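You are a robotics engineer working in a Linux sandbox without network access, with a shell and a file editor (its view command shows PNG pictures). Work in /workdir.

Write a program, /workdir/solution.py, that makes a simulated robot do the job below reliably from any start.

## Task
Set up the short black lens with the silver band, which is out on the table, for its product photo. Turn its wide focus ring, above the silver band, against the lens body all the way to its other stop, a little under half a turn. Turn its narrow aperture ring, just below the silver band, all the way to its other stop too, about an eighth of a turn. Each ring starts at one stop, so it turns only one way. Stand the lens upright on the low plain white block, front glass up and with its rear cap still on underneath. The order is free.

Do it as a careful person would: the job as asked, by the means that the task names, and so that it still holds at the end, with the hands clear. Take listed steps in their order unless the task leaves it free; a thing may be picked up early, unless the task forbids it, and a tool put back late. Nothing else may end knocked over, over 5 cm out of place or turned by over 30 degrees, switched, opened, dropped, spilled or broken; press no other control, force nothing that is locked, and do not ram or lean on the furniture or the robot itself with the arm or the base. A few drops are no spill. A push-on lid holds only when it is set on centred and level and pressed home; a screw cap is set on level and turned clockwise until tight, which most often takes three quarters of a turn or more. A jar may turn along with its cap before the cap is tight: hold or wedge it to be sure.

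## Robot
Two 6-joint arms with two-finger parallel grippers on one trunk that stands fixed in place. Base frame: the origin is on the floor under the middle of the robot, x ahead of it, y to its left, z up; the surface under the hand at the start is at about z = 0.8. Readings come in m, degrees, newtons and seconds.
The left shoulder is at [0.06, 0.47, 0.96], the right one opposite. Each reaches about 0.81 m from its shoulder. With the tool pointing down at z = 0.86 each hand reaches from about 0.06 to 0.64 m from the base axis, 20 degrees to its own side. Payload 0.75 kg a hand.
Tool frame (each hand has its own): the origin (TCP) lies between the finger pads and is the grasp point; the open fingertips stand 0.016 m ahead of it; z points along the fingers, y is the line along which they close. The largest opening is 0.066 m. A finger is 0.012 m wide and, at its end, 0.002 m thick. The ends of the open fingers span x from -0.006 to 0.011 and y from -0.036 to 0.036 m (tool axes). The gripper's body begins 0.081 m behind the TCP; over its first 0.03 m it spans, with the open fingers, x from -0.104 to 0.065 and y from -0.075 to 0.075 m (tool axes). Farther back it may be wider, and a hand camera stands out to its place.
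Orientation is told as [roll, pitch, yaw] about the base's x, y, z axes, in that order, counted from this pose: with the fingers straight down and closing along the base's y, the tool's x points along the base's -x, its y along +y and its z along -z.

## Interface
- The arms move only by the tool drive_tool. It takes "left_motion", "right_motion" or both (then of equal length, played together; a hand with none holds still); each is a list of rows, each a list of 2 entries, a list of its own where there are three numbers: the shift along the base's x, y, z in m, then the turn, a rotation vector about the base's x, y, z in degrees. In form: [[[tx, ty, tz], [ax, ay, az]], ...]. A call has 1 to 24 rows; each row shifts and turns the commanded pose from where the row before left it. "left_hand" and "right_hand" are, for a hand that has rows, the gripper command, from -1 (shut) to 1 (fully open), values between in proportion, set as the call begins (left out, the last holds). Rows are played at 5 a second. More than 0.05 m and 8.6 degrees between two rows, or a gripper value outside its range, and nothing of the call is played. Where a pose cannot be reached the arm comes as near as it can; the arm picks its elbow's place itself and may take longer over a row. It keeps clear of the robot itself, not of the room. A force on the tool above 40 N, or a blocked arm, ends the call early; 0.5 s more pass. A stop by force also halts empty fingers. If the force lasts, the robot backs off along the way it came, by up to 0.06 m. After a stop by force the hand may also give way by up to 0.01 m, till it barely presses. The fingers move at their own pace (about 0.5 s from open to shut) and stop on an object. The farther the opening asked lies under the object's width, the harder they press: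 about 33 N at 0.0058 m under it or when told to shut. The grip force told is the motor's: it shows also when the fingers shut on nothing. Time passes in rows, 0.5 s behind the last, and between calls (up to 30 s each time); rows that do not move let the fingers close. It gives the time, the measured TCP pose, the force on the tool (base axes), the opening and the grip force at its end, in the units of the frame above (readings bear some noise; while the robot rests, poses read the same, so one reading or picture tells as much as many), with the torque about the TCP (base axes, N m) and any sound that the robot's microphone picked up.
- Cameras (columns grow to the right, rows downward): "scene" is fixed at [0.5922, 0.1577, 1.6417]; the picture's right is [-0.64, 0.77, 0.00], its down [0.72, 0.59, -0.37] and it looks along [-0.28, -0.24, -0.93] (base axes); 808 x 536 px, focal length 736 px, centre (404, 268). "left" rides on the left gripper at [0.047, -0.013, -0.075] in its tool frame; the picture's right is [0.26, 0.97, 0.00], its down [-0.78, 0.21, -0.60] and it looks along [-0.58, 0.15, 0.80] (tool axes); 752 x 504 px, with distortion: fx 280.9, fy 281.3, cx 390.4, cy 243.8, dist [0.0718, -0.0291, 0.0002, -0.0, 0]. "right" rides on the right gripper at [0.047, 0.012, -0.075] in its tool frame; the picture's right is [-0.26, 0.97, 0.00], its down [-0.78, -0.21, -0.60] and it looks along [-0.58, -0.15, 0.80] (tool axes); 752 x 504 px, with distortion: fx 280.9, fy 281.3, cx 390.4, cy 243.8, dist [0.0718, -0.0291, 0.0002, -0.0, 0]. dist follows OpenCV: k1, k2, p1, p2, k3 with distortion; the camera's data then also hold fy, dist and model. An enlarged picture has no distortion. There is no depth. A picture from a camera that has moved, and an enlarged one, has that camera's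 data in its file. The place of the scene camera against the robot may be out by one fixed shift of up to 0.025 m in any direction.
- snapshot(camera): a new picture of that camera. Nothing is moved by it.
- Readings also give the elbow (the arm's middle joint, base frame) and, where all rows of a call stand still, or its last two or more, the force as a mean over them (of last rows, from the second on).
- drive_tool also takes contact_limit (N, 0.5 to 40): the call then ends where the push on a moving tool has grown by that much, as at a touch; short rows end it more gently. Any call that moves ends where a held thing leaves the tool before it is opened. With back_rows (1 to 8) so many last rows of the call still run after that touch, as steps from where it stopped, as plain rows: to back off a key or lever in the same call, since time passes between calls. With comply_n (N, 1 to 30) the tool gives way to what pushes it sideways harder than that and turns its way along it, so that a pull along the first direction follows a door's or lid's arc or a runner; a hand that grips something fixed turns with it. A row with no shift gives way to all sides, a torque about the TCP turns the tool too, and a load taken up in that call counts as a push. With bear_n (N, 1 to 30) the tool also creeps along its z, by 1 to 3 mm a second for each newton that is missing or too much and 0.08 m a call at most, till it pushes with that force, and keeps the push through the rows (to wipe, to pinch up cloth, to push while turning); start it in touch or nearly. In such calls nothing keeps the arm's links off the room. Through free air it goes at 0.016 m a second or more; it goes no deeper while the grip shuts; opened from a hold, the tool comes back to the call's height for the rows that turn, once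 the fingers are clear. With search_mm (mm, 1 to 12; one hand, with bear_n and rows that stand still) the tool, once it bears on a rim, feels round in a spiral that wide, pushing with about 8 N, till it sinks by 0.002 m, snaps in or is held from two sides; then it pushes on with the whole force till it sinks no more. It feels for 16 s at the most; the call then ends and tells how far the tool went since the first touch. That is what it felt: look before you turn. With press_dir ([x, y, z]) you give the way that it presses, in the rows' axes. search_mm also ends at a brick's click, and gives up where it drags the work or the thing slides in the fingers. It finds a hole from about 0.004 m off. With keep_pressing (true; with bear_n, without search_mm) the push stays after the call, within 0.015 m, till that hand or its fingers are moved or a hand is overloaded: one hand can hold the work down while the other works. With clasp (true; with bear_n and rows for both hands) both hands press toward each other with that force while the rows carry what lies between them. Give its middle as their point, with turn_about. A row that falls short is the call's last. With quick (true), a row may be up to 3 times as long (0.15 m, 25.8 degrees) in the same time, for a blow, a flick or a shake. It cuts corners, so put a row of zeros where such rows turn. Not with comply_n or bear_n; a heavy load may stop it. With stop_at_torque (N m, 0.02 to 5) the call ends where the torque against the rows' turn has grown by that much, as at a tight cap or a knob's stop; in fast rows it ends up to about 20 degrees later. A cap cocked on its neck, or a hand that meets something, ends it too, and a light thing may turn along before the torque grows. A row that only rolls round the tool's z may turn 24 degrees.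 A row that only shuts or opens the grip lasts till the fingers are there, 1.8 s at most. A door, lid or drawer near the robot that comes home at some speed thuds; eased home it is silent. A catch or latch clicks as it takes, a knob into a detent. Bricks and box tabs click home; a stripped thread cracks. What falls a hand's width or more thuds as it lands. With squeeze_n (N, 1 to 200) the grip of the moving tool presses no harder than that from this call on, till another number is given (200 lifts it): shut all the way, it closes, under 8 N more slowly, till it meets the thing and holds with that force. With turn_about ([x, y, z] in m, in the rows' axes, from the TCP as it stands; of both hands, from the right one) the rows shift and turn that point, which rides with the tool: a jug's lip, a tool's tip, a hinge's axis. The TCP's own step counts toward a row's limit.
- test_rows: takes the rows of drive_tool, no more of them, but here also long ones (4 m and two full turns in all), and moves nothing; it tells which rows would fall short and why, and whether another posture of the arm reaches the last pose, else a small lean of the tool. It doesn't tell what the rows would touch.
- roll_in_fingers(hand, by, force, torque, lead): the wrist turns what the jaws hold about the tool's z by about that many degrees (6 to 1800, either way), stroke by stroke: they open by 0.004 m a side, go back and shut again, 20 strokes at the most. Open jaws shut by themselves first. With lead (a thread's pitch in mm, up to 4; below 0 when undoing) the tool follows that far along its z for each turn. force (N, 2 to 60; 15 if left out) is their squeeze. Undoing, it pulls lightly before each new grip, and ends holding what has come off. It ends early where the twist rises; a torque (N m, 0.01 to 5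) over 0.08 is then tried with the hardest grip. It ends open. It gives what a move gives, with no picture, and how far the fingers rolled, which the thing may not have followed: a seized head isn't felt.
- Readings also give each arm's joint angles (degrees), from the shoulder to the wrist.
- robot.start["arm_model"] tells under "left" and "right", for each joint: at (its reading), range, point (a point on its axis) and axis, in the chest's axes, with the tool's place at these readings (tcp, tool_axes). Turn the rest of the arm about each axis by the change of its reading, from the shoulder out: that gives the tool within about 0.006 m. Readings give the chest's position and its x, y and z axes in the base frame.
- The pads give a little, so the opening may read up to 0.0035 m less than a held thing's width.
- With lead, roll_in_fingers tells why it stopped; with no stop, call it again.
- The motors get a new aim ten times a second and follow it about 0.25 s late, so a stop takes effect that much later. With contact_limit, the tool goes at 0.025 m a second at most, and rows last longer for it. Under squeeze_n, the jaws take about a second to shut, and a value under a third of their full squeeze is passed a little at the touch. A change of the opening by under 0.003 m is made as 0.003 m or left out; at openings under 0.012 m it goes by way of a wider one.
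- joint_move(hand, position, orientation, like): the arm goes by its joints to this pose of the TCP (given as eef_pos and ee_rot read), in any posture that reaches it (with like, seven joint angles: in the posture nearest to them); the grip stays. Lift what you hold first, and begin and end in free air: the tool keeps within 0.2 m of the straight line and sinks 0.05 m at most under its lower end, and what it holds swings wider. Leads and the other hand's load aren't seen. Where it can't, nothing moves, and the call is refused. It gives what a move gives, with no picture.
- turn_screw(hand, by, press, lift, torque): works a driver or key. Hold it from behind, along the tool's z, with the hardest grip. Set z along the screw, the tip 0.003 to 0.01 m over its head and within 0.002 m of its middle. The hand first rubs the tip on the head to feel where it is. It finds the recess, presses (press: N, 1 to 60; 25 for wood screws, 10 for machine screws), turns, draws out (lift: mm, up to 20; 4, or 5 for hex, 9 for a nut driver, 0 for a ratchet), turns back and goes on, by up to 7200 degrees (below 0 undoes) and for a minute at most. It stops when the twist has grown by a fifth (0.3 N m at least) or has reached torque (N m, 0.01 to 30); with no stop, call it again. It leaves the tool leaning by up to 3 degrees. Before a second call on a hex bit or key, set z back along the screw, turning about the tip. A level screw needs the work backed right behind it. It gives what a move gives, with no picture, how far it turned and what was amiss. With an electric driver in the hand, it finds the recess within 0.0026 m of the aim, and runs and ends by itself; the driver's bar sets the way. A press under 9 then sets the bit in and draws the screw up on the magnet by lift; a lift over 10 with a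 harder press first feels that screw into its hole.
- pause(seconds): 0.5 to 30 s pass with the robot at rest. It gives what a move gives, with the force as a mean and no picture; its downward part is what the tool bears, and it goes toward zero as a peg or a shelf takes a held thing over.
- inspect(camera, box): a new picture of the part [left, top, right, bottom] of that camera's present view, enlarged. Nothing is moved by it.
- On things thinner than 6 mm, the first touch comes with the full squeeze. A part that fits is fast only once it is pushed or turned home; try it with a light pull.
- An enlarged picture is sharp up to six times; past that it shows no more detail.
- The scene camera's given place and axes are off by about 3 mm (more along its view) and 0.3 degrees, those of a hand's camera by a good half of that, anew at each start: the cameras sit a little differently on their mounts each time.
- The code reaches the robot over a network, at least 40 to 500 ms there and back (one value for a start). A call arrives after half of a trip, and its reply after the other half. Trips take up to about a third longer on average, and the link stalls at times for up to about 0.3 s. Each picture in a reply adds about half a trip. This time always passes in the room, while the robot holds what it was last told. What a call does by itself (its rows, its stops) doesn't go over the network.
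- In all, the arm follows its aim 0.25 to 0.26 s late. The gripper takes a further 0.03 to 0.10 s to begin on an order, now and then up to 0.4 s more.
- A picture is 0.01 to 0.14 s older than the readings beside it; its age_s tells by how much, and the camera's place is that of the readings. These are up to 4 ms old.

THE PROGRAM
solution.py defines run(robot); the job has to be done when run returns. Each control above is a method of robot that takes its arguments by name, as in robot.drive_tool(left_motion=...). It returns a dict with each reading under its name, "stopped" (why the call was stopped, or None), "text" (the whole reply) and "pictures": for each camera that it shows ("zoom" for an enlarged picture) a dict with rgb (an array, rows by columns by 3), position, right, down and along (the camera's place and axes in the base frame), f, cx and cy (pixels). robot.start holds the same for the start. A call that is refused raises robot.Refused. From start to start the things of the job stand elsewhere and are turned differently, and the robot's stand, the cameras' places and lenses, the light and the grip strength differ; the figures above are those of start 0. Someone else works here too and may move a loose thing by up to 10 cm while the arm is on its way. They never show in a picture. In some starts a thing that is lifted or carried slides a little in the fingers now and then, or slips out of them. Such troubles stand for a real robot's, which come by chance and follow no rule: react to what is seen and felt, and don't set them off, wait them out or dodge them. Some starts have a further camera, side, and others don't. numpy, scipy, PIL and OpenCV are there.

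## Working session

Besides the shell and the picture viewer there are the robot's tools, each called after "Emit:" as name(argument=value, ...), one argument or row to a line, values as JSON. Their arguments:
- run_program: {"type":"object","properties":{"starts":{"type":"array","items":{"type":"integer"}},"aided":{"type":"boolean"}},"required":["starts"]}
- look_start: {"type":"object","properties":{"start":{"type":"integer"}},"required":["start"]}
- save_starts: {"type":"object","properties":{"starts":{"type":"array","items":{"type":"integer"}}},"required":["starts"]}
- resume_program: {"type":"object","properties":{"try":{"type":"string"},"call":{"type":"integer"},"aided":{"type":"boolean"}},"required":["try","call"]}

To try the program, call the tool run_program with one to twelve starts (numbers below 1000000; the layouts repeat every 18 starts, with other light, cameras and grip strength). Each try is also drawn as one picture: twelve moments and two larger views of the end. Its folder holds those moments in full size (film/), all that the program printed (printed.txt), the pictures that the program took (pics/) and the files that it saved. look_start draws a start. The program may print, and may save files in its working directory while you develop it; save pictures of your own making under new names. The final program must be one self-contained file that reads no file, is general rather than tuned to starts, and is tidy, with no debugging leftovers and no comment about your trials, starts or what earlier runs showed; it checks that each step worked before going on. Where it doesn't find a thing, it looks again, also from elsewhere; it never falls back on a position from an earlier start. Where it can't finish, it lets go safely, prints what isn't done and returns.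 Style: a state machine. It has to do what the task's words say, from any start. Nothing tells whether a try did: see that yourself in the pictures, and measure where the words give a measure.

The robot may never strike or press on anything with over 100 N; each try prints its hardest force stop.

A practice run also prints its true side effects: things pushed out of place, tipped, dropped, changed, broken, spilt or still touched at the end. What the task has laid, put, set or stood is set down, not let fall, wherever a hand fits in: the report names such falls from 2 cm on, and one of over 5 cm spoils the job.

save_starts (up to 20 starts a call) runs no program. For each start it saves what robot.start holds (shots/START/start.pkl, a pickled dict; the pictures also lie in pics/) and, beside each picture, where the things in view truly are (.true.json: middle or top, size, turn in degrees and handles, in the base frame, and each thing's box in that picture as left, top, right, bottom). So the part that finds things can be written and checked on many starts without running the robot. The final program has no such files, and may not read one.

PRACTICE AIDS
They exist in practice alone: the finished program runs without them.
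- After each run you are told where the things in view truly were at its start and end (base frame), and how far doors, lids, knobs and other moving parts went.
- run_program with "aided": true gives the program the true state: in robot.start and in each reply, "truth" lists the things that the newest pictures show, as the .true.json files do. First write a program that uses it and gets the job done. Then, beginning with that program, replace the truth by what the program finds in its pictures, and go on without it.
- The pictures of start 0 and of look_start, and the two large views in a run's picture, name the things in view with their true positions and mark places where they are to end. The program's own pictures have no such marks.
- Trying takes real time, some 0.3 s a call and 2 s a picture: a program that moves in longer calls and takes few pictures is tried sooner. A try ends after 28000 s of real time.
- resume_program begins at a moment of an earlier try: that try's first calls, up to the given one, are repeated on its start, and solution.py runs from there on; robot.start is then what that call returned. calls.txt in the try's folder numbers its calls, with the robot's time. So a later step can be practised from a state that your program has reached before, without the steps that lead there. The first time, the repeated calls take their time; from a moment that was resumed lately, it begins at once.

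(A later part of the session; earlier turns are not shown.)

```bash
cd /workdir; cat src/d_job.py
```

```text
# ---------------------------------------------------------------- the job

HAND = np.vstack([FINGER_SHAPE, FINGER_SHAPE * (1, -1, 1), FINGER_EDGES, FINGER_EDGES * (1, -1, 1),
                  lattice(np.linspace(*BODY_X, 6), np.linspace(*BODY_Y, 5), BODY_Z)])


def hold_pose(lens, azimuth, pitch, height, contact):
    """The tool's pose that puts `contact` (tool axes) on the lens's axis at that height."""
    axes = frame_of(lens.axis) @ aim(azimuth, pitch)
    return Pose(lens.foot + lens.axis * height - axes @ contact, axes)


def barrel_pose(lens, azimuth, pitch):
    return hold_pose(lens, azimuth, pitch, 0.0835, (0.001 if pitch == 90 else 0.0027, 0, 0.011))


def ring_pose(lens, azimuth, ring):
    """The fingertips' upper corners lie on the ring, beside its widest place."""
    short = Lens(lens.foot - heading(azimuth) * ring.short, lens.axis)
    return hold_pose(short, azimuth, ring.pitch, ring.height, FINGER_EDGES[1] * (1, 0, 1))


def drawn_back(pose):
    return Pose(pose.p - pose.R[:, 2] * 0.08 + UP * 0.04, pose.R)


def at_level(point, level):
    return np.r_[point[:2], level]


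def resting(lens, view, level):
    """Where a lens seen from afar is, if it stands or lies at that level."""
    axis, height = (heading(azimuth_of(lens.axis)), LENS_RADIUS) if has_fallen(lens) else (UP, LENS_MIDDLE)
    sight = middle_of(lens) - view.eye
    return Lens(view.eye + sight * (level + height - view.eye[2]) / sight[2] - axis * LENS_MIDDLE, axis)


def distance_to_line(point, start, end):
    way = (end - start) * (1, 1, 0)
    return flat(start + way * np.clip((point - start) @ way / (way @ way + 1e-9), 0, 1) - point)


class Progress:
    """How far the work on a ring has come."""

    def __init__(self, ring):
        self.ring = ring
        self.sense = -1     # the way the lens is to roll in the ring
        self.turned = 0.0   # how far it has rolled freely
        self.pinches = 0
        self.doubted = self.done = False

    def note_stop(self):
        """A stop at once is the one the ring began at. One that comes early is felt for a second time."""
        travel = self.turned * self.sense
        if travel < self.ring.span / 3:
            self.sense = -self.sense
        elif travel > self.ring.span - 14 or self.doubted:
            self.done = True
        else:
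            self.doubted = True


class Job:
    """The state machine: each state is a method that returns the next one."""

    def __init__(self, robot):
        self.robot = robot
        readings = dict(robot.start)
        self.left, self.right = Arm(robot, 'left', readings), Arm(robot, 'right', readings)
        self.lens = self.block = None
        self.level = TABLE          # of the surface under the lens
        self.offset = np.zeros(3)   # of the working hand's readings against the survey
        self.edge = np.inf          # how far ahead the table is known to begin
        self.azimuth = 0.0          # along which the right hand comes to the rings
        self.rest_height = TABLE    # of the holding tool, when the lens would stand
        self.upright = UP           # the lens's axis as it stood, in the holding arm's readings
        self.in_hand = None         # the lens in the holding tool's axes
        self.progress = [Progress(ring) for ring in RINGS]
        self.placed = False

    def run(self):
        state, surveys = self.survey, 0
        while state and surveys < MOST_SURVEYS:
            try:
                state = state()
            except (Trouble, self.robot.Refused) as trouble:
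                print(f'{state.__name__}: {trouble}')
                self.let_go()
                state, self.offset = self.survey, np.zeros(3)
            surveys += state == self.survey
        undone = [f'the {part.ring.name} ring is not at its other stop' for part in self.progress if not part.done]
        undone += ['the lens is not standing on the block'] * (not self.placed)
        print('Not done: ' + '; '.join(undone) if undone else 'Done.')

    @property
    def next_ring(self):
        return next((part for part in self.progress if not part.done and part.pinches < MOST_PINCHES), None)

    @property
    def block_middle(self):
        return self.block.top + self.offset

    def over_block(self, points, margin):
        return abs((points - self.block_middle) @ about_z(self.block.yaw))[..., :2].max(-1) < BLOCK_SIDE / 2 + margin

    # seeing

    def fixed_views(self):
        for camera in ('scene', 'side'):
            if camera in self.robot.start['pictures']:
                yield View(self.robot.snapshot(camera=camera)['pictures'][camera])

    def all_views(self):
        """Pictures from the fixed cameras, then from the left hand in several places."""
        yield from self.fixed_views()
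        for azimuth, out in ((-42, 0.40), (-60, 0.48), (-25, 0.45), (-50, 0.55), (-75, 0.45)):
            place = self.left.shoulder + heading(azimuth) * out
            self.left.move(Pose(at_level(place, TABLE + 0.26), aim(azimuth, 62)), step=0.04, tolerance=0.03)
            yield self.left.look()

    def see_lens(self, arm, reach, lean):
        """Follows the lens with a hand's camera, which from close by shows only a part. Returns whether it does."""
        lens, share = track_lens(arm.look(), self.lens, lean, reach)
        askew = abs(angle_between(lens.axis, UP) - 90 * has_fallen(lens))
        seen = share > (0.45 if reach > 0.015 else 0.35) and askew < 16
        if seen:
            self.lens = lens
        return seen

    def see_block(self, view):
        block, share = search_block(view, self.block.top if self.block else np.r_[0.5, 0, BLOCK_TOP], UP, 0.3)
        if share > 0.36:
            self.block = block
        return share > 0.36

    def look_over(self, level=None):
        """Sees whether someone has moved the block, and how it lies to the held lens, if that is at a known level."""
        view = next(self.fixed_views())
        self.see_block(view)
        if level:
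            lens, share = search_lens(view, level)
            if share > 0.7:
                self.offset = (self.lens.foot - resting(lens, view, level).foot) * (1, 1, 0)

    def lens_in_hand(self, arm):
        tool = arm.pose
        return Lens(tool.p + tool.R @ self.in_hand.foot, tool.R @ self.in_hand.axis)

    def note_hold(self, arm):
        tool = arm.pose
        self.in_hand = Lens(tool.R.T @ (self.lens.foot - tool.p), tool.R.T @ self.lens.axis)

    def check_hold(self, arm):
        """Sees how the lens sits in the hand now, and that the fingers still have enough of it."""
        before = self.lens = self.lens_in_hand(arm)
        if self.see_lens(arm, 0.01, 0.4):
            self.note_hold(arm)
            self.rest_height += before.foot[2] - self.lens.foot[2]
        if (FINGER_EDGES[2] * (1, 0, 1) - self.in_hand.foot) @ self.in_hand.axis > 0.085:
            raise Trouble('the lens has slid to the fingertips')

    # moving

    def park(self, arm):
        side = np.sign(arm.shoulder[1])
        azimuth, out, height, pitch = (-48, 0.34, 0.27, 75) if side > 0 else (42, 0.40, 0.23, 10)
        goal = Pose(at_level(arm.shoulder + heading(azimuth) * out, TABLE + height), aim(azimuth, pitch))
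        if np.linalg.norm(arm.pose.p - goal.p) > 0.03 or np.linalg.norm(turn_between(arm.pose.R, goal.R)) > 8:
            arm.swing(goal, int(side))

    def rise(self, arm):
        """Takes the hand up, clear of the lens's top."""
        gap = self.level + 0.15 - arm.pose.p[2]
        if gap > 0:
            arm.shift(UP * gap, step=0.008)

    def back_off(self, arm):
        arm.shift(-heading(azimuth_of(arm.pose.R[:, 2])) * 0.08 + UP * 0.03)

    def home_in(self, arm, pose_for, offsets):
        """Brings the hand to pose_for(lens) by way of two offsets, and looks at each place."""
        stages = ((offsets[0], 0.03, 0.02, 0.045, 4.0), (offsets[1], 0.012, 0.004, 0.018, 4.0),
                  (0, 0.005, 0.003, 0.012, 0.4))
        for stage, (offset, step, tolerance, reach, lean) in enumerate(stages):
            for attempt in range(4):
                goal = pose_for(self.lens)
                arm.move(Pose(goal.p + offset, goal.R), step=step, tolerance=tolerance * 0.8)
                if not self.see_lens(arm, reach, lean):
                    raise Trouble(f'the {arm.side} camera does not show the lens where it was')
                miss = pose_for(self.lens).p + offset - arm.pose.p
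                if max(np.linalg.norm(miss), abs(miss @ goal.R[:, 1]) / 0.6) < tolerance * (1 + attempt / 6):
                    break
                if stage == 2 and np.linalg.norm(miss) > 0.009:
                    raise Trouble('the lens is not between the fingers')
            else:
                raise Trouble(f'the {arm.side} hand does not come to the lens')

    def take(self, arm, azimuth, pitch):
        """Grips the lens by its front barrel."""
        from_the_side = pitch < 45 and not has_fallen(self.lens)
        if from_the_side:
            offsets = -heading(azimuth) * [[0.09], [0.04]] + UP * 0.004
        else:
            offsets = -barrel_pose(self.lens, azimuth, pitch).R[:, 2] * [[0.08], [0.025]]
        expected = self.lens.foot
        self.home_in(arm, lambda lens: barrel_pose(lens, azimuth, pitch), offsets)
        self.offset += (self.lens.foot - expected) * (1, 1, 0)
        arm.close(8)
        arm.close(200)
        if not 0.057 < arm.width < 0.061:
            raise Trouble('the fingers are not on the barrel')
        arm.held_width, self.rest_height, self.upright = arm.width, arm.pose.p[2], self.lens.axis
        self.note_hold(arm)
        self.look_over(self.level if from_the_side else None)

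    def bring(self, arm, clearance, place=None, spin=0.0):
        """Takes the held lens to that clearance over its level, and over that place, upright and spun."""
        tool, lens = arm.pose, self.lens_in_hand(arm)
        lean = angle_between(lens.axis, self.upright)
        axes = about_z(spin) @ (frame_of(self.upright) @ frame_of(lens.axis).T if lean > 5 else np.eye(3)) @ tool.R
        floor = lens.foot[2] - tool.p[2] + self.rest_height
        goal = Pose(at_level(lens.foot if place is None else place, floor + clearance) - axes @ self.in_hand.foot, axes)
        self.rest_height = goal.p[2] - clearance
        arm.move(goal, step=0.008 if place is None else 0.012, tolerance=0.005)
        self.check_hold(arm)

    def set_level(self, level):
        self.rest_height += level - self.level
        self.level = level

    def transfer(self, arm, place, level, spin=0.0):
        """Carries the lens, just taken, to a little above that place. It stays low, except over the block."""
        start, block = self.lens.foot, self.block_middle
        self.bring(arm, CLEARANCE)
        in_the_way = distance_to_line(block, start, place) < min(BLOCK_BERTH, flat(block - start) - 0.005)
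        if self.level == TABLE and (in_the_way or level == BLOCK_TOP):
            share = (flat(block - start) - BLOCK_BERTH) / flat(place - start)
            if share > 0.1:
                self.bring(arm, CLEARANCE, start + (place - start) * share, spin * share)
                spin *= 1 - share
            self.set_level(BLOCK_TOP)
            self.bring(arm, CLEARANCE)
        self.bring(arm, CLEARANCE, place, spin)
        self.set_level(level)

    def set_down(self, arm):
        arm.touch_down(arm.pose.p[2] - self.rest_height)
        self.lens = self.lens_in_hand(arm)
        arm.open()
        self.rise(arm)

    def release_ring(self, roll=0):
        """Opens the right hand and draws it back. The lens may roll on meanwhile, so that a brushing
        finger can only turn the ring toward its new stop."""
        left, right = self.left, self.right
        left.play([left.at_ease()] * 2)
        right.open()
        start = right.pose
        rows = right.rows_through(right.line_to(Pose(start.p - heading(self.azimuth) * 0.012, start.R), 0.0025)[0])
        reply = self.robot.drive_tool(right_motion=rows, left_motion=left.rows_through(left.roll_path(roll, len(rows))))
        right.note(reply)
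        left.note(reply)
        right.shift(-heading(self.azimuth) * 0.04, step=0.01)

    def let_go(self):
        """Sets the lens down if it is held, and takes both hands clear of it."""
        def right_off_ring():
            if not self.right.held_width and flat(self.right.pose.p - self.left.pose.p) < 0.07:
                self.right.open()
                self.right.shift(-heading(self.azimuth) * 0.06, step=0.01)

        def put_down(arm):
            if arm.held_width:
                arm.touch_down(arm.pose.p[2] - self.rest_height)

        steps = [right_off_ring]
        for arm in (self.right, self.left):
            steps += [lambda arm=arm: put_down(arm), arm.open, lambda arm=arm: self.rise(arm)]
        for step in steps + [lambda: self.park(self.right), lambda: self.park(self.left)]:
            try:
                step()
            except (Trouble, self.robot.Refused) as trouble:
                print(f'letting go: {trouble}')

    # planning

    def room_for_camera(self, foot, azimuth):
        """How far beside the block's middle the right hand's camera passes on its way to a lens at foot."""
        return distance_to_line(self.block_middle, foot - heading(azimuth) * 0.075, foot - heading(azimuth) * 0.2)

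    def best_azimuth(self, foot):
        """The right hand's best way to the rings of a lens at foot, as (cost, azimuth); None if there is none."""
        lens, choices = Lens(at_level(foot, TABLE + 0.02), UP), []
        for azimuth in range(0, 61, 10):
            room, poses = self.room_for_camera(foot, azimuth), [ring_pose(lens, azimuth, ring) for ring in RINGS]
            if room > BLOCK_BERTH and all(map(self.right.reaches, poses)):
                stretch = max(0, 72 - self.right.joints_for(poses[0])[2])
                choices.append((max(0, 0.15 - room) + abs(azimuth - 40) / 2000 + stretch / 200, azimuth))
        return min(choices, default=None)

    def from_above(self, foot, height):
        return barrel_pose(Lens(at_level(foot, height), UP), 40, 90)

    def work_spot(self):
        """A place near the lens where neither arm has to stretch, well inside the table's edge."""
        foot, choices = self.lens.foot, []
        for spot in lattice(np.arange(max(self.edge + 0.08, 0.35), 0.53, 0.01), np.arange(0.0, 0.24, 0.01), [TABLE]):
            pose = self.from_above(spot, TABLE + 0.03)
            way = flat(spot - self.block_middle) > BLOCK_BERTH + 0.01 and self.left.reaches(pose) and self.best_azimuth(spot)
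            if way:
                stretch = max(0, 52 - self.left.joints_for(pose)[2])
                choices.append((flat(spot - foot) / 2 + way[0] + stretch / 150, tuple(spot)))
        if not choices:
            raise Trouble('there is no room to work on the lens')
        return np.array(min(choices)[1])

    def plan_carry(self, grips, start, goal):
        """A hand, its pitch and its azimuths at both ends with which to carry the lens from start to goal.

        Of the grips that reach, the first is taken that leaves the elbow well bent."""
        best = np.inf, None
        for arm, pitch in grips:
            for swerve in (0, -15, -30, -45) if arm is self.left else (-15, -30, -45, 0):
                for end_swerve in (swerve, -25, -45):
                    ends = np.array([azimuth_of(start - arm.shoulder) + swerve,
                                     azimuth_of(goal - arm.shoulder) + end_swerve])
                    way = [barrel_pose(Lens(start + (goal - start) * share + UP * height, UP),
                                       ends @ (1 - share, share), pitch)
                           for share, height in ((0, 0), (0, 0.07), (0.25, 0), (0.5, 0), (0.75, 0), (1, 0), (1, 0.05))]
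                    stretch = max(0, 60 - min(arm.joints_for(pose)[2] for pose in (way[0], way[-2])))
                    if stretch < best[0] - 3 and all(arm.reaches(pose, 0.7) for pose in way):
                        best = stretch, (arm, pitch, *ends)
        if best[1] is None:
            raise Trouble('the lens is out of reach')
        return best[1]

    def headroom(self, pose):
        """How far the hand stays above the table and the block."""
        points = pose.p + HAND @ pose.R.T
        return (points[:, 2] - np.where(self.over_block(points, 0.012), BLOCK_TOP, TABLE)).min()

    def plan_stand_up(self):
        """The left hand's grip on the fallen lens, as azimuth and pitch against it, and its way from there.

        The hand tips less than a right angle, since the lens swings some of the way by its own weight."""
        left, spot, best = self.left, self.work_spot(), (np.inf, None)
        for azimuth, pitch in lattice(range(0, 360, 10), (20, 30, 40, 120, 130, 140, 150)):
            grip = barrel_pose(self.lens, azimuth, pitch)
            if self.headroom(grip) < 0.008 or not left.reaches(grip, 0.5):
                continue
            height = 0.105 + (BLOCK_TOP if distance_to_line(self.block_middle, grip.p, spot) < 0.09 else TABLE)
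            for end in range(0, 360, 20):
                spin = turn_between(grip.R, aim(end, pitch + 15 * np.sign(90 - pitch)))
                way = [Pose(at_level(grip.p + (spot - grip.p) * share, height), turn(spin * share) @ grip.R)
                       for share in np.linspace(0, 1, 5)]
                poses = [drawn_back(grip), grip, *way, *(Pose(spot + UP * z, way[-1].R) for z in (0.08, 0.15))]
                joints = np.array([left.joints_for(pose) for pose in poses])
                strides = abs(np.diff(joints, axis=0))
                cost = max(0, 60 - joints[1:, 2].min()) + strides.sum() / 30 + 20 * abs(grip.R[2, 1])
                if cost < best[0] and strides.max() < 60 and all(
                        left.reaches(pose, 0.5) and self.headroom(pose) > 0.008 for pose in poses):
                    best = cost, (azimuth, pitch, way)
        if best[1] is None:
            raise Trouble('the fallen lens is out of reach')
        return best[1]

    # states

    def survey(self):
        """With both hands out of the way, finds the lens and the block."""
        self.park(self.right)
        self.park(self.left)
        found, block_seen = None, False
        for view in self.all_views():
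            block_seen = block_seen or self.see_block(view)
            self.edge = min(self.edge, table_edge(view))
            if not found:
                lens, share = search_lens(view, TABLE)
                if share < 0.75:
                    lens, share = max((lens, share), search_fallen(view), key=lambda fit: fit[1])
                if share > 0.6:
                    found = {level: resting(lens, view, level) for level in (TABLE, BLOCK_TOP)}
            if found and self.block:
                self.level = BLOCK_TOP if self.over_block(middle_of(found[BLOCK_TOP]) + self.offset, 0.005) else TABLE
                if block_seen or self.level == BLOCK_TOP:
                    self.lens = Lens(found[self.level].foot + self.offset, found[self.level].axis)
                    return self.choose
        raise Trouble('the block is not in sight' if found else 'the lens is not in sight')

    def choose(self):
        foot = self.lens.foot
        if has_fallen(self.lens):
            return self.stand_up
        if self.next_ring:
            return self.hold if self.left.joints_for(self.from_above(foot, self.level + 0.035))[2] > 50 else self.fetch
        self.placed = self.level == BLOCK_TOP and flat(foot - self.block_middle) < 0.013
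        if self.placed:
            return None
        return self.carry if flat(foot - self.right.shoulder) < 0.705 or self.level == BLOCK_TOP else self.fetch

    def stand_up(self):
        """The left hand takes the fallen lens and tips it upright over the work spot."""
        left = self.left
        self.progress[-1].done = False   # it has lain on its focus ring
        azimuth, pitch, way = self.plan_stand_up()
        grip = barrel_pose(self.lens, azimuth, pitch)
        left.swing(drawn_back(grip), 1)
        self.take(left, azimuth, pitch)
        shift = left.pose.p - grip.p
        self.rest_height = TABLE + 0.087 + shift[2]
        for pose in way:
            left.move(Pose(pose.p + shift, pose.R), step=0.008)
        left.close(6)   # lets it hang straight
        left.close(15)
        self.set_down(left)
        return self.survey

    def fetch(self):
        """Brings the lens to where the left hand can take it from above."""
        grips = [(self.left, pitch) for pitch in (70, 60, 50, 40, 30)] + [(self.right, 20)]
        arm, pitch, first, last = self.plan_carry(grips, self.lens.foot, self.work_spot())
        self.take(arm, first, pitch)
        self.transfer(arm, self.work_spot(), TABLE, last - first)
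        self.set_down(arm)
        if arm is self.right:
            self.back_off(arm)
        return self.hold if self.next_ring and arm is self.left else self.survey

    def hold(self):
        """The left hand takes the lens from above and holds it over the work spot."""
        self.take(self.left, 60, 90)
        spot = self.work_spot()
        self.azimuth = self.best_azimuth(spot)[1]
        if flat(spot - self.lens.foot) > 0.012:
            self.transfer(self.left, spot, TABLE)
        return self.pinch

    def pinch(self):
        """The left wrist winds up for the turn, and the right hand takes the next ring."""
        left, right, part = self.left, self.right, self.next_ring
        ring = part.ring
        if left.pose.p[2] < self.rest_height + 0.006:
            self.bring(left, ring.lift)
        yaw, roll = azimuth_of(-left.pose.R[:, 0]), left.joints_for(left.command)[5]
        left.roll(min(self.azimuth - part.sense * ring.lead - yaw, roll + 165))
        self.bring(left, ring.lift)
        if flat(self.in_hand.foot + self.in_hand.axis * ring.height) > 0.008:
            raise Trouble('the lens sits askew in the left hand')
        self.look_over()
        if self.room_for_camera(self.lens.foot, self.azimuth) < BLOCK_BERTH - 0.02:
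            raise Trouble('the block is in the way')
        self.home_in(right, lambda lens: ring_pose(lens, self.azimuth, ring),
                     -heading(self.azimuth) * [[0.07], [0.028]] + UP * [[0.008], [0]])
        for squeeze in (5, ring.squeeze):
            right.close(squeeze)
            if not ring.widths[0] < right.width < ring.widths[1]:
                raise Trouble(f'the fingers are not on the {ring.name} ring')
        return self.turn_ring

    def turn_ring(self):
        """Rolls the lens in small steps until its ring, which is held still, is felt at a stop.

        At a stop the wrist's torque rises, or rises a little as the lens begins to roll out of the pinch."""
        left, right, part = self.left, self.right, self.next_ring
        widths, twists, felt = [right.width], [0.05] * 3, 0
        while felt < 2 and len(widths) < part.ring.span / 3 + 10 and widths[-1] > widths[0] - 0.003:
            rolled = left.roll(part.sense * (2 if felt else 3))
            widths.append(right.width)
            twists.append(-part.sense * left.twist)
            resisted = twists[-1] - np.median(twists) > STOP_TWIST / (3 if widths[-1] < widths[-2] - 0.0002 else 1)
            felt = felt + 1 if resisted else 0
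            part.turned += rolled * (not resisted)
        part.pinches += 1
        if felt:
            part.note_stop()
        self.release_ring(part.sense * 30 * part.done)
        return self.pinch if self.next_ring else self.put_back

    def put_back(self):
        self.right.shift(-heading(self.azimuth) * 0.03 + UP * 0.05)
        self.check_hold(self.left)
        self.set_down(self.left)
        return self.survey

    def carry(self):
        """The right hand takes the lens and brings it over the block."""
        right = self.right
        _, pitch, first, last = self.plan_carry([(right, 20), (right, 28)], self.lens.foot, self.block_middle)
        self.take(right, first, pitch)
        self.transfer(right, self.block_middle, BLOCK_TOP, last - first)
        return self.place

    def place(self):
        """Sets the lens down once the scene camera shows it over the block's middle."""
        right = self.right
        for _ in range(4):
            self.look_over(BLOCK_TOP + right.pose.p[2] - self.rest_height)
            if flat(self.block_middle - self.lens.foot) < 0.006:
                self.set_down(right)
                self.back_off(right)
                return self.survey
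            self.bring(right, CLEARANCE, self.block_middle)
        raise Trouble('the lens does not come over the block')


def run(robot):
    Job(robot).run()
```

```bash
cd /workdir; cat src/b_vision.py; cat dev/wrap.py; cat dev/tv.sh
```

```text
# ---------------------------------------------------------------- vision

class View:
    """A picture, as brightness and its logarithm, with the camera that took it."""

    def __init__(self, picture):
        self.eye = np.array(picture['position'], float)
        u, _, v = np.linalg.svd([picture['right'], picture['down'], picture['along']])
        self.axes = u @ v
        self.focal = np.array([picture['f'], picture.get('fy', picture['f'])])
        self.centre = np.array([picture['cx'], picture['cy']]) - 0.5
        self.dist = np.array(picture.get('dist', np.zeros(5)), float)
        self.light = cv2.GaussianBlur(picture['rgb'].mean(2).astype(np.float32) + 12, (0, 0), 0.8)
        self.gray = np.log(self.light)
        self.clear = np.zeros(self.gray.shape, np.uint8)
        self.clear[3:-3, 3:-3] = 1

    def project(self, points):
        local = (points - self.eye) @ self.axes.T
        depth = np.maximum(local[..., 2], 1e-3)
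        x, y = local[..., 0] / depth, local[..., 1] / depth
        r = np.minimum(x * x + y * y, 3.0)
        k1, k2, p1, p2, k3 = self.dist
        gain = 1 + r * (k1 + r * (k2 + r * k3))
        bent = [x * gain + 2 * p1 * x * y + p2 * (r + 2 * x * x), y * gain + p1 * (r + 2 * y * y) + 2 * p2 * x * y]
        return np.stack(bent, -1) * self.focal + self.centre

    def normals(self, points, tangents, outward):
        """Picture places of edge points, and the edges' normals there, on the outward side."""
        uv = self.project(points)
        along = self.project(points + tangents * 1e-4) - uv
        normal = np.c_[-along[:, 1], along[:, 0]] / (flat(along)[:, None] + 1e-12)
        return uv, normal * np.sign(((self.project(points + outward * 1e-4) - uv) * normal).sum(1))[:, None]

    def pixel(self, image, uv):
        height, width = image.shape
        return image[np.clip(uv[..., 1] + 0.5, 0, height - 1).astype(int),
                     np.clip(uv[..., 0] + 0.5, 0, width - 1).astype(int)]

    def shows(self, uv):
        return self.pixel(self.clear, uv) > 0

    def hide(self, corners):
        """Leaves a polygon in space out of all searches."""
        share = np.linspace(0, 1, 12)[:, None]
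        rim = np.vstack([a + (b - a) * share for a, b in zip(corners, np.roll(corners, -1, 0))])
        outline = [np.round(self.project(rim)).astype(np.int32)]
        cv2.fillPoly(self.clear, outline, 0)
        cv2.polylines(self.clear, outline, True, 0, 7)

    def edges_near(self, uv, normal, reach):
        """The clearest step from dark to bright along each normal: its place and its weight."""
        steps = np.arange(-reach, reach + 0.1, 0.5)
        line = uv[:, None] + normal[:, None] * np.r_[steps[0] - 1, steps[0] - 0.5, steps,
                                                     steps[-1] + 0.5, steps[-1] + 1][None, :, None]
        values = map_coordinates(self.light, [line[..., 1], line[..., 0]], order=1, mode='nearest')
        rise = (values[:, 4:] - values[:, :-4]) / values.mean(1)[:, None]
        best = (rise * np.exp(-0.5 * (steps / reach) ** 2)).argmax(1)
        inner, rows = np.clip(best, 1, len(steps) - 2), np.arange(len(best))
        before, peak, after = rise[rows, inner - 1], rise[rows, inner], rise[rows, inner + 1]
        offset = steps[inner] + 0.25 * np.clip((before - after) / np.minimum(before - 2 * peak + after, -1e-6), -2, 2)
        return uv + normal * offset[:, None], np.clip((peak - 0.08) / 0.2, 0, 1) * (best == inner)


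def finger_offset(view, tool):
    """How far the open fingers lie from where the camera's data put them (tool axes).

    Returns that and the share of their edges that the picture bears out."""
    points, tangents, outward = [], [], []
    for side in (1, -1):
        corners = FINGER_EDGES * (1, side, 1)
        for a, b, count in zip(corners[:-1], corners[1:], (14, 5, 12)):
            run = a + (b - a) * np.linspace(0, 1, count + 2)[1:-1, None]
            points.append(run)
            tangents.append(np.tile(b - a, (count, 1)))
            outward.append(run - (0.002, 0.036 * side, -0.005))
    points, tangents, outward = (np.vstack(part) @ tool.R.T for part in (points, tangents, outward))
    points, offset = points + tool.p, np.zeros(3)
    for reach in (16, 10, 5, 3):
        uv, normal = view.normals(points + offset / 1000, tangents, outward)
        found, weight = view.edges_near(uv, normal, reach)
        fit = least_squares(lambda x: ((view.project(points + x / 1000) - found) * normal).sum(1) * weight,
                            offset, loss='cauchy', f_scale=reach / 8)
        offset = fit.x
    matched = (weight > 0.5) & (abs(fit.fun) < 1.2)
    return tool.R.T @ offset / 1000, matched.mean() * (np.linalg.norm(offset) < 8)


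def first_hit(eye, rays):
    """Distance to the lens along each ray (lens axes), and what is hit: 0 black, 1 silver, 2 nothing."""
    a = (rays[:, :2] ** 2).sum(1)[:, None] + 1e-12
    b = (rays[:, :2] @ eye[:2])[:, None]
    square = b * b - a * (eye[:2] @ eye[:2] - PROFILE[:, 2] ** 2)
    root = np.sqrt(np.maximum(square, 0))
    climb = np.where(abs(rays[:, 2]) < 1e-9, 1e-9, rays[:, 2])[:, None]
    low, high = (PROFILE[:, 0] - eye[2]) / climb, (PROFILE[:, 1] - eye[2]) / climb
    enter = np.maximum((-b - root) / a, np.minimum(low, high))
    leave = np.minimum((-b + root) / a, np.maximum(low, high))
    enter = np.where((square > 0) & (enter < leave) & (enter > 0), enter, np.inf)
    distance = enter.min(1)
    return distance, np.where(np.isfinite(distance), PROFILE[enter.argmin(1), 3], 2)


def lens_edges(view, lens):
    """The black-to-bright edges that the lens would show: points (lens axes), places, normals."""
    frame = frame_of(lens.axis)
    eye = frame.T @ (view.eye - lens.foot)
    facing = np.arctan2(eye[1], eye[0])
    angles = facing + np.linspace(0, 2 * np.pi, 72, endpoint=False)
    circle = np.c_[np.cos(angles), np.sin(angles), 0 * angles]
    points, tangents = [], []
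    for bottom, top, radius, _ in PROFILE:
        for height in (bottom, top):
            points.append(circle * radius + UP * height)
            tangents.append(np.cross(UP, circle))
        if flat(eye) > radius:
            heights = np.arange(bottom + 0.001, top - 0.0005, 0.0015)[:, None]
            for side in (1, -1):
                flank = np.degrees(facing + side * np.arccos(radius / flat(eye)))
                points.append(heading(flank) * radius + UP * heights)
                tangents.append(np.tile(UP, (len(heights), 1)))
    points, tangents = np.vstack(points), np.vstack(tangents)
    distance = np.linalg.norm(points - eye, axis=1)
    across = np.cross(points - eye, tangents)
    across /= np.linalg.norm(across, axis=1)[:, None] + 1e-12
    (near_a, a), (near_b, b), (_, wide_a), (_, wide_b) = (
        first_hit(eye, (points + across * gap - eye) / distance[:, None]) for gap in (2e-4, -2e-4, 12e-4, -12e-4))
    keep = ((a == 0) != (b == 0)) & (a == wide_a) & (b == wide_b) & (np.maximum(near_a, near_b) > distance - 0.002)
    outward = across[keep] * np.where(a[keep] > 0, 1, -1)[:, None]
    uv, normal = view.normals(lens.foot + points[keep] @ frame.T, tangents[keep] @ frame.T, outward @ frame.T)
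    return points[keep], uv, normal


def fit_lens(view, lens, guess, lean):
    """Draws the lens onto the picture's edges; its axis is expected within about `lean` of the guess's.

    Returns the lens and the share of its outline that the picture bears out."""
    zoom = max(1.0, view.focal[0] / np.linalg.norm(middle_of(lens) - view.eye) / 1800)
    for reach in np.round(np.array([9, 6, 4, 2.5, 2.5]) * zoom + 0.1):
        points, uv, normal = lens_edges(view, lens)
        shown = view.shows(uv)
        if shown.sum() < 30:
            return lens, 0.0
        points, normal, frame = points[shown], normal[shown], frame_of(lens.axis)
        found, weight = view.edges_near(uv[shown], normal, reach)
        middle = middle_of(lens)

        def moved(x):
            axes = turn(frame @ (x[3], x[4], 0)) @ frame
            return middle + x[:3] / 1000 - axes[:, 2] * LENS_MIDDLE, axes

        def misses(x):
            foot, axes = moved(x)
            return ((view.project(foot + points @ axes.T) - found) * normal).sum(1)

        def cost(x):
            miss, scale = misses(x) * weight, max(0.5, reach / 6)
            soft = np.sign(miss) * scale * np.sqrt(np.log1p((miss / scale) ** 2))
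            foot, axes = moved(x)
            return np.r_[soft, np.degrees(axes[:, 2] - guess.axis) / lean, (foot - guess.foot) / 0.015]

        best = least_squares(cost, np.zeros(5), max_nfev=12).x
        foot, axes = moved(best)
        lens = Lens(foot, axes[:, 2])
    matched = (weight > 0.3) & (abs(misses(best)) < 1.2 * zoom)
    return lens, matched.sum() / max(shown.sum(), 0.6 * len(shown))


def edge_scores(view, lens, shifts, slack):
    """How well the picture shows the lens's edges, to within slack, at each of the shifts."""
    points, uv, normal = lens_edges(view, lens)
    if view.shows(uv).sum() < 20:
        return np.zeros(len(shifts))
    points, normal = lens.foot + points[::2] @ frame_of(lens.axis).T, normal[::2]
    uv = view.project(points + shifts[:, None])
    span = normal * max(2.0, slack * view.focal[0] / np.linalg.norm(points.mean(0) - view.eye))
    rise = np.clip(view.pixel(view.gray, uv + span) - view.pixel(view.gray, uv - span), -0.6, 0.6)
    return (rise * view.shows(uv)).mean(1)


def track_lens(view, guess, lean=4.0, reach=0.018):
    """Finds the lens within reach of a guess. Returns it and the share of its outline seen."""
    shifts = lattice(*[np.linspace(-reach, reach, 13)] * 3)
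    scores = edge_scores(view, guess, shifts, reach / 9) * (1 - 0.05 * np.linalg.norm(shifts, axis=1) / reach)
    best, best_merit = (guess, 0.0), -np.inf
    for shift in peaks(shifts, scores, 3, reach / 2) + [np.zeros(3)]:
        start = Lens(guess.foot + shift, guess.axis)
        lens, share = track_lens(view, start, lean) if reach > 0.02 else fit_lens(view, start, guess, lean)
        merit = share - 0.12 * (np.linalg.norm(middle_of(lens) - middle_of(guess)) / reach) ** 2
        if merit > best_merit:
            best, best_merit = (lens, share), merit
        if merit > 0.7:
            break
    return best


def dark_spots(view, level):
    """The places at that level where something black of about the lens's size may stand."""
    feet = lattice(np.arange(0.25, 0.74, 0.005), np.arange(-0.3, 0.36, 0.005), [level])
    away = (feet - view.eye) * (1, 1, 0)
    away /= flat(away)[:, None] + 1e-9
    side = np.cross(UP, away)

    def brightness(offsets):
        uv = np.stack([view.project(feet + away * a + side * s + UP * h) for a, s, h in offsets])
        return view.pixel(view.gray, uv), view.shows(uv)

    inside, inside_shown = brightness([(0, s, h) for s in (-0.022, 0, 0.022) for h in (0.006, 0.05, 0.08)]
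                                      + [(0.02, 0, 0.085), (-0.02, 0, 0.004)])
    outside, outside_shown = brightness([(0, s, h) for s in (-0.044, 0.044) for h in (0.0, 0.045, 0.089)]
                                        + [(a * 0.04, s, 0.045 + a * 0.045) for a in (1, -1) for s in (-0.022, 0.022)])
    dark = (inside * inside_shown).sum(0) / np.maximum(inside_shown.sum(0), 1)
    scores = (np.clip(outside - dark, 0, 1.5) * outside_shown).mean(0) - 0.5
    scores *= (inside_shown.mean(0) > 0.8) & (np.linalg.norm(feet - view.eye, axis=1) < view.focal[0] / 500)
    return peaks(feet, scores, 5, 0.03)


def search_lens(view, level):
    """Finds the lens standing anywhere in reach at that level. Returns it and the share of it seen."""
    best = None, 0.0
    for foot in dark_spots(view, level):
        lens, share = track_lens(view, Lens(foot, UP), lean=2.0)
        if share > best[1] and abs(lens.foot[2] - level) < 0.06:
            best = lens, share
        if best[1] > 0.7:
            break
    return best


def search_fallen(view):
    """Finds the lens lying on the table. Returns it and the share of it seen."""
    shifts, starts = lattice(*[np.arange(-0.04, 0.041, 0.004)] * 2, [LENS_RADIUS]), []
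    for spot in dark_spots(view, TABLE):
        for axis in map(heading, range(0, 360, 10)):
            lens = Lens(spot - axis * LENS_MIDDLE, axis)
            scores = edge_scores(view, lens, shifts, 0.003)
            starts.append((scores.max(), Lens(lens.foot + shifts[scores.argmax()], axis)))
    starts.sort(key=lambda start: -start[0])
    fits = [track_lens(view, lens, reach=0.012) for _, lens in starts[:6]]
    return max(fits, key=lambda fit: fit[1], default=(None, 0.0))


def search_block(view, centre, up, reach):
    """Finds the block's square top in the plane through centre, within reach of it.

    The top is plain, and a little brighter than the block's sides and the shade around it. Returns
    the block and how clearly its edges show (0 to 1)."""
    step, frame = 0.0015, frame_of(up)
    count, half = int((reach + BLOCK_SIDE) / step), round(BLOCK_SIDE / 2 / step)
    ticks = np.arange(-count, count + 1) * step
    offsets = np.stack(np.meshgrid(ticks, ticks, [0.0]), -1)[:, :, 0]
    uv = view.project(centre + offsets @ frame.T).astype(np.float32)
    plane, shown = cv2.remap(view.gray, uv, None, cv2.INTER_LINEAR), view.shows(uv)
    if shown.sum() < 1000:
        return None, 0.0
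    white = shown & (plane > np.percentile(plane[shown], 85) - 0.7)
    white = cv2.erode(white.astype(np.float32), np.ones((9, 9)))
    ridge = np.array([[0.3, 0.3, 0, -1.05, -0.55, 0, 0.55, 1.05, 0, -0.3, -0.3]], np.float32)
    likely = (flat(offsets) < reach) * (0.85 + 0.15 * np.exp(-(flat(offsets) / 0.02) ** 2))
    best = None, 0.0
    for yaw in range(0, 90, 3):
        warp = cv2.getRotationMatrix2D((count, count), yaw, 1)
        image, valid = (cv2.warpAffine(layer, warp, plane.shape) for layer in (plane, white))
        pairs = []
        for gray, mask in ((image, valid), (image.T.copy(), valid.T)):
            rise = np.clip(cv2.filter2D(cv2.blur(gray, (1, 3)), -1, ridge) / 0.045, -1, 1) * mask
            line = cv2.blur(rise, (1, 2 * half - 3))
            rising, falling = (np.maximum(side, cv2.dilate(side, np.ones((1, 3))) * 0.9) for side in (line, -line))
            plain = 1 - cv2.dilate(abs(line), np.ones((1, 2 * half - 13)))
            pairs.append(np.maximum((np.roll(rising, half, 1) + np.roll(falling, -half, 1)) * plain, 0) / 2)
        scores = np.sqrt(pairs[0] * pairs[1].T) * likely
        row, column = np.unravel_index(scores.argmax(), scores.shape)
        if scores[row, column] > best[1]:
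            best = Block(centre + frame @ about_z(yaw) @ offsets[row, column], yaw), scores[row, column]
    return best


def table_edge(view):
    """How far ahead of the robot the bright table top begins, as far as the picture shows."""
    ahead = np.arange(0.15, 0.6, 0.01)
    uv = view.project(lattice(ahead, np.arange(-0.2, 0.3, 0.01), [TABLE]))
    gray = view.pixel(view.gray, uv) * view.shows(uv)
    bright = gray > np.percentile(gray, 95) - 0.5
    return ahead[np.argmax(bright.reshape(len(ahead), -1).mean(1) > 0.15)]




# ======== dev wrapper
import pickle, time
np.set_printoptions(precision=1, suppress=True, linewidth=200)
LOG=[];FITS=[];TR={};NP=[0];FULL=open('trace.txt','w')
def P(*a): print(*a,file=FULL,flush=True)
def tr():
    o=''
    if 'rear lens cap' in TR:
        t=TR['rear lens cap'];o+=f" cap{t['centre']} y{t['yaw']} t{t['tilt']}"
    for n,k in(('focus ring','foc'),('fixed telephoto aperture ring','ap')):
        if n in TR:o+=f" {k} {TR[n]['now']}"
    return o
class Spy:
    def __init__(s,r): s.r=r;s.start=r.start;s.Refused=r.Refused;s.n=0;LOG.append(('start',{},{a:b for a,b in r.start.items() if a!='pictures'}))
    def __getattr__(s,name):
        def f(**k):
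            assert s.n<900
            r=getattr(s.r,name)(**k);s.n+=1;LOG.append((name,k,{a:b for a,b in r.items() if a!='pictures'}))
            for t in r.get('truth',[]): TR[t['name']]=t
            if name!='snapshot':
                for h in('left','right'):
                    if h+'_motion' in k or k.get('hand')==h:
                        ex=[l for l in r['text'].split('\n') if l.split(':')[0] not in r and 'allow a turn' not in l]
                        P(f"  #{s.n} {r['time']:.0f}s {name[:5]} {h[0]} n{len(k.get(h+'_motion',[]))} p{np.array(r[h+'_eef_pos'])*1e3} F{np.array(r[h+'_force'])} Tz {r['left_ft_torque'][2]:.2f} {r['right_ft_torque'][2]:.2f} w {r['left_width']*1e3:.1f} {r['right_width']*1e3:.1f} q{np.delete(r[h+'_joint angles'],2)}",k.get(h+'_hand',''),r['stopped'] or '',ex or '',tr() if r.get('truth') else '')
            return r
        return f
def overlay(view,lens=None,block=None,up=UP):
    im=cv2.cvtColor((255*((view.light-12).clip(0)/255.)**.6).astype('uint8'),cv2.COLOR_GRAY2BGR);im[...,0]=np.where(view.clear>0,im[...,0],120)
    if lens is not None:
        for p in lens_edges(view,lens)[1]: cv2.circle(im,tuple(np.clip(np.round(p),-999,9999).astype(int).tolist()),0,(0,255,0),-1)
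    if block is not None:
        c=np.array([[1,1,0],[1,-1,0],[-1,-1,0],[-1,1,0]])*.045@(frame_of(up)@about_z(block.yaw)).T+block.top
        for p in view.project(c): cv2.circle(im,tuple(np.clip(np.round(p),-999,9999).astype(int).tolist()),2,(0,0,255),-1)
    NP[0]+=1;cv2.imwrite(f'v{NP[0]:03d}.jpg',im);return NP[0]
DEPTH=[0]
def spy_fn(name):
    f=globals()[name]
    def g(view,*a,**k):
        DEPTH[0]+=1
        try: r=f(view,*a,**k)
        finally: DEPTH[0]-=1
        if DEPTH[0]==0:
            FITS.append((name,NP[0]+1,dict(vars(view),light=view.light.astype('float16'),gray=None,clear=np.packbits(view.clear)),[tuple(x) if isinstance(x,tuple) else x for x in a],k,(None if r[0] is None else tuple(r[0]),r[1])))
            if isinstance(r[0],Lens): P(f' {name} v{overlay(view,lens=r[0])} foot{r[0].foot*1e3} tilt{np.degrees(r[0].axis[:2])} share {r[1]:.2f}',tr())
            elif r[0] is None: P(f' {name} v{overlay(view)} none')
            else: P(f' {name} v{overlay(view,block=r[0],up=a[1])} top{r[0].top*1e3} yaw {r[0].yaw} share {r[1]:.2f}',TR.get('low display block',{}).get('centre',''))
        return r
    globals()[name]=g
for n in('track_lens','search_lens','search_block'): spy_fn(n)
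def spy_m(cls,name,after=None):
    f=getattr(cls,name)
    def g(self,*a,**k):
        if not after: P(name.upper(),*[getattr(x,'side',None) or np.round(x,3).tolist() for x in a if not callable(x) and not isinstance(x,list)])
        r=f(self,*a,**k)
        if after: after(self,*a,**k)
        return r
    g.__name__=name;setattr(cls,name,g)
for n in 'survey fetch hold pinch turn_ring put_back carry place check take bring transfer set_down release_ring let_go stand_up'.split():
    if hasattr(Job,n): spy_m(Job,n)
spy_m(Arm,'move',lambda s,goal,**k:P(f'   move {s.side[0]} miss{(s.pose.p-goal.p)*1e3} rot{turn_between(goal.R,s.pose.R)} bias{np.round(s.bias,1)}'))
def run(robot):
    spy=Spy(robot)
    try:
        j=Job(spy);P('cal',j.left.finger_shift*1e3,j.left.finger_share,j.right.finger_shift*1e3,j.right.finger_share);j.run()
    finally: pickle.dump(LOG,open('log.pkl','wb'));pickle.dump(FITS,open('fits.pkl','wb'))
#!/bin/bash
# compact trace view; ring steps are folded
python3 - "$@" <<'P'
import sys,glob,re
f=sorted(glob.glob(f'/workdir/runs/{sys.argv[1]}*/trace.txt'))[0];L=open(f).read().split('\n');o=[];ring=False;buf=[]
for l in L:
    l=re.sub(r' F\[[^]]*\]| q\[[^]]*\]','',l) if 'F' not in sys.argv[2:] else l
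    l=re.sub(r' +',' ',l).replace('np.float64','')
    if l.startswith(' move') and 'm' not in sys.argv[2:]: continue
    if ring and l.startswith(' #'): buf.append(l);continue
    if buf: o+=buf[:1]+[' ...']+buf[-4:] if len(buf)>6 and 'r' not in sys.argv[2:] else buf;buf=[]
    ring=l.startswith('TURN_RING');o.append(l[:210])
print('\n'.join(o+buf))
P
```

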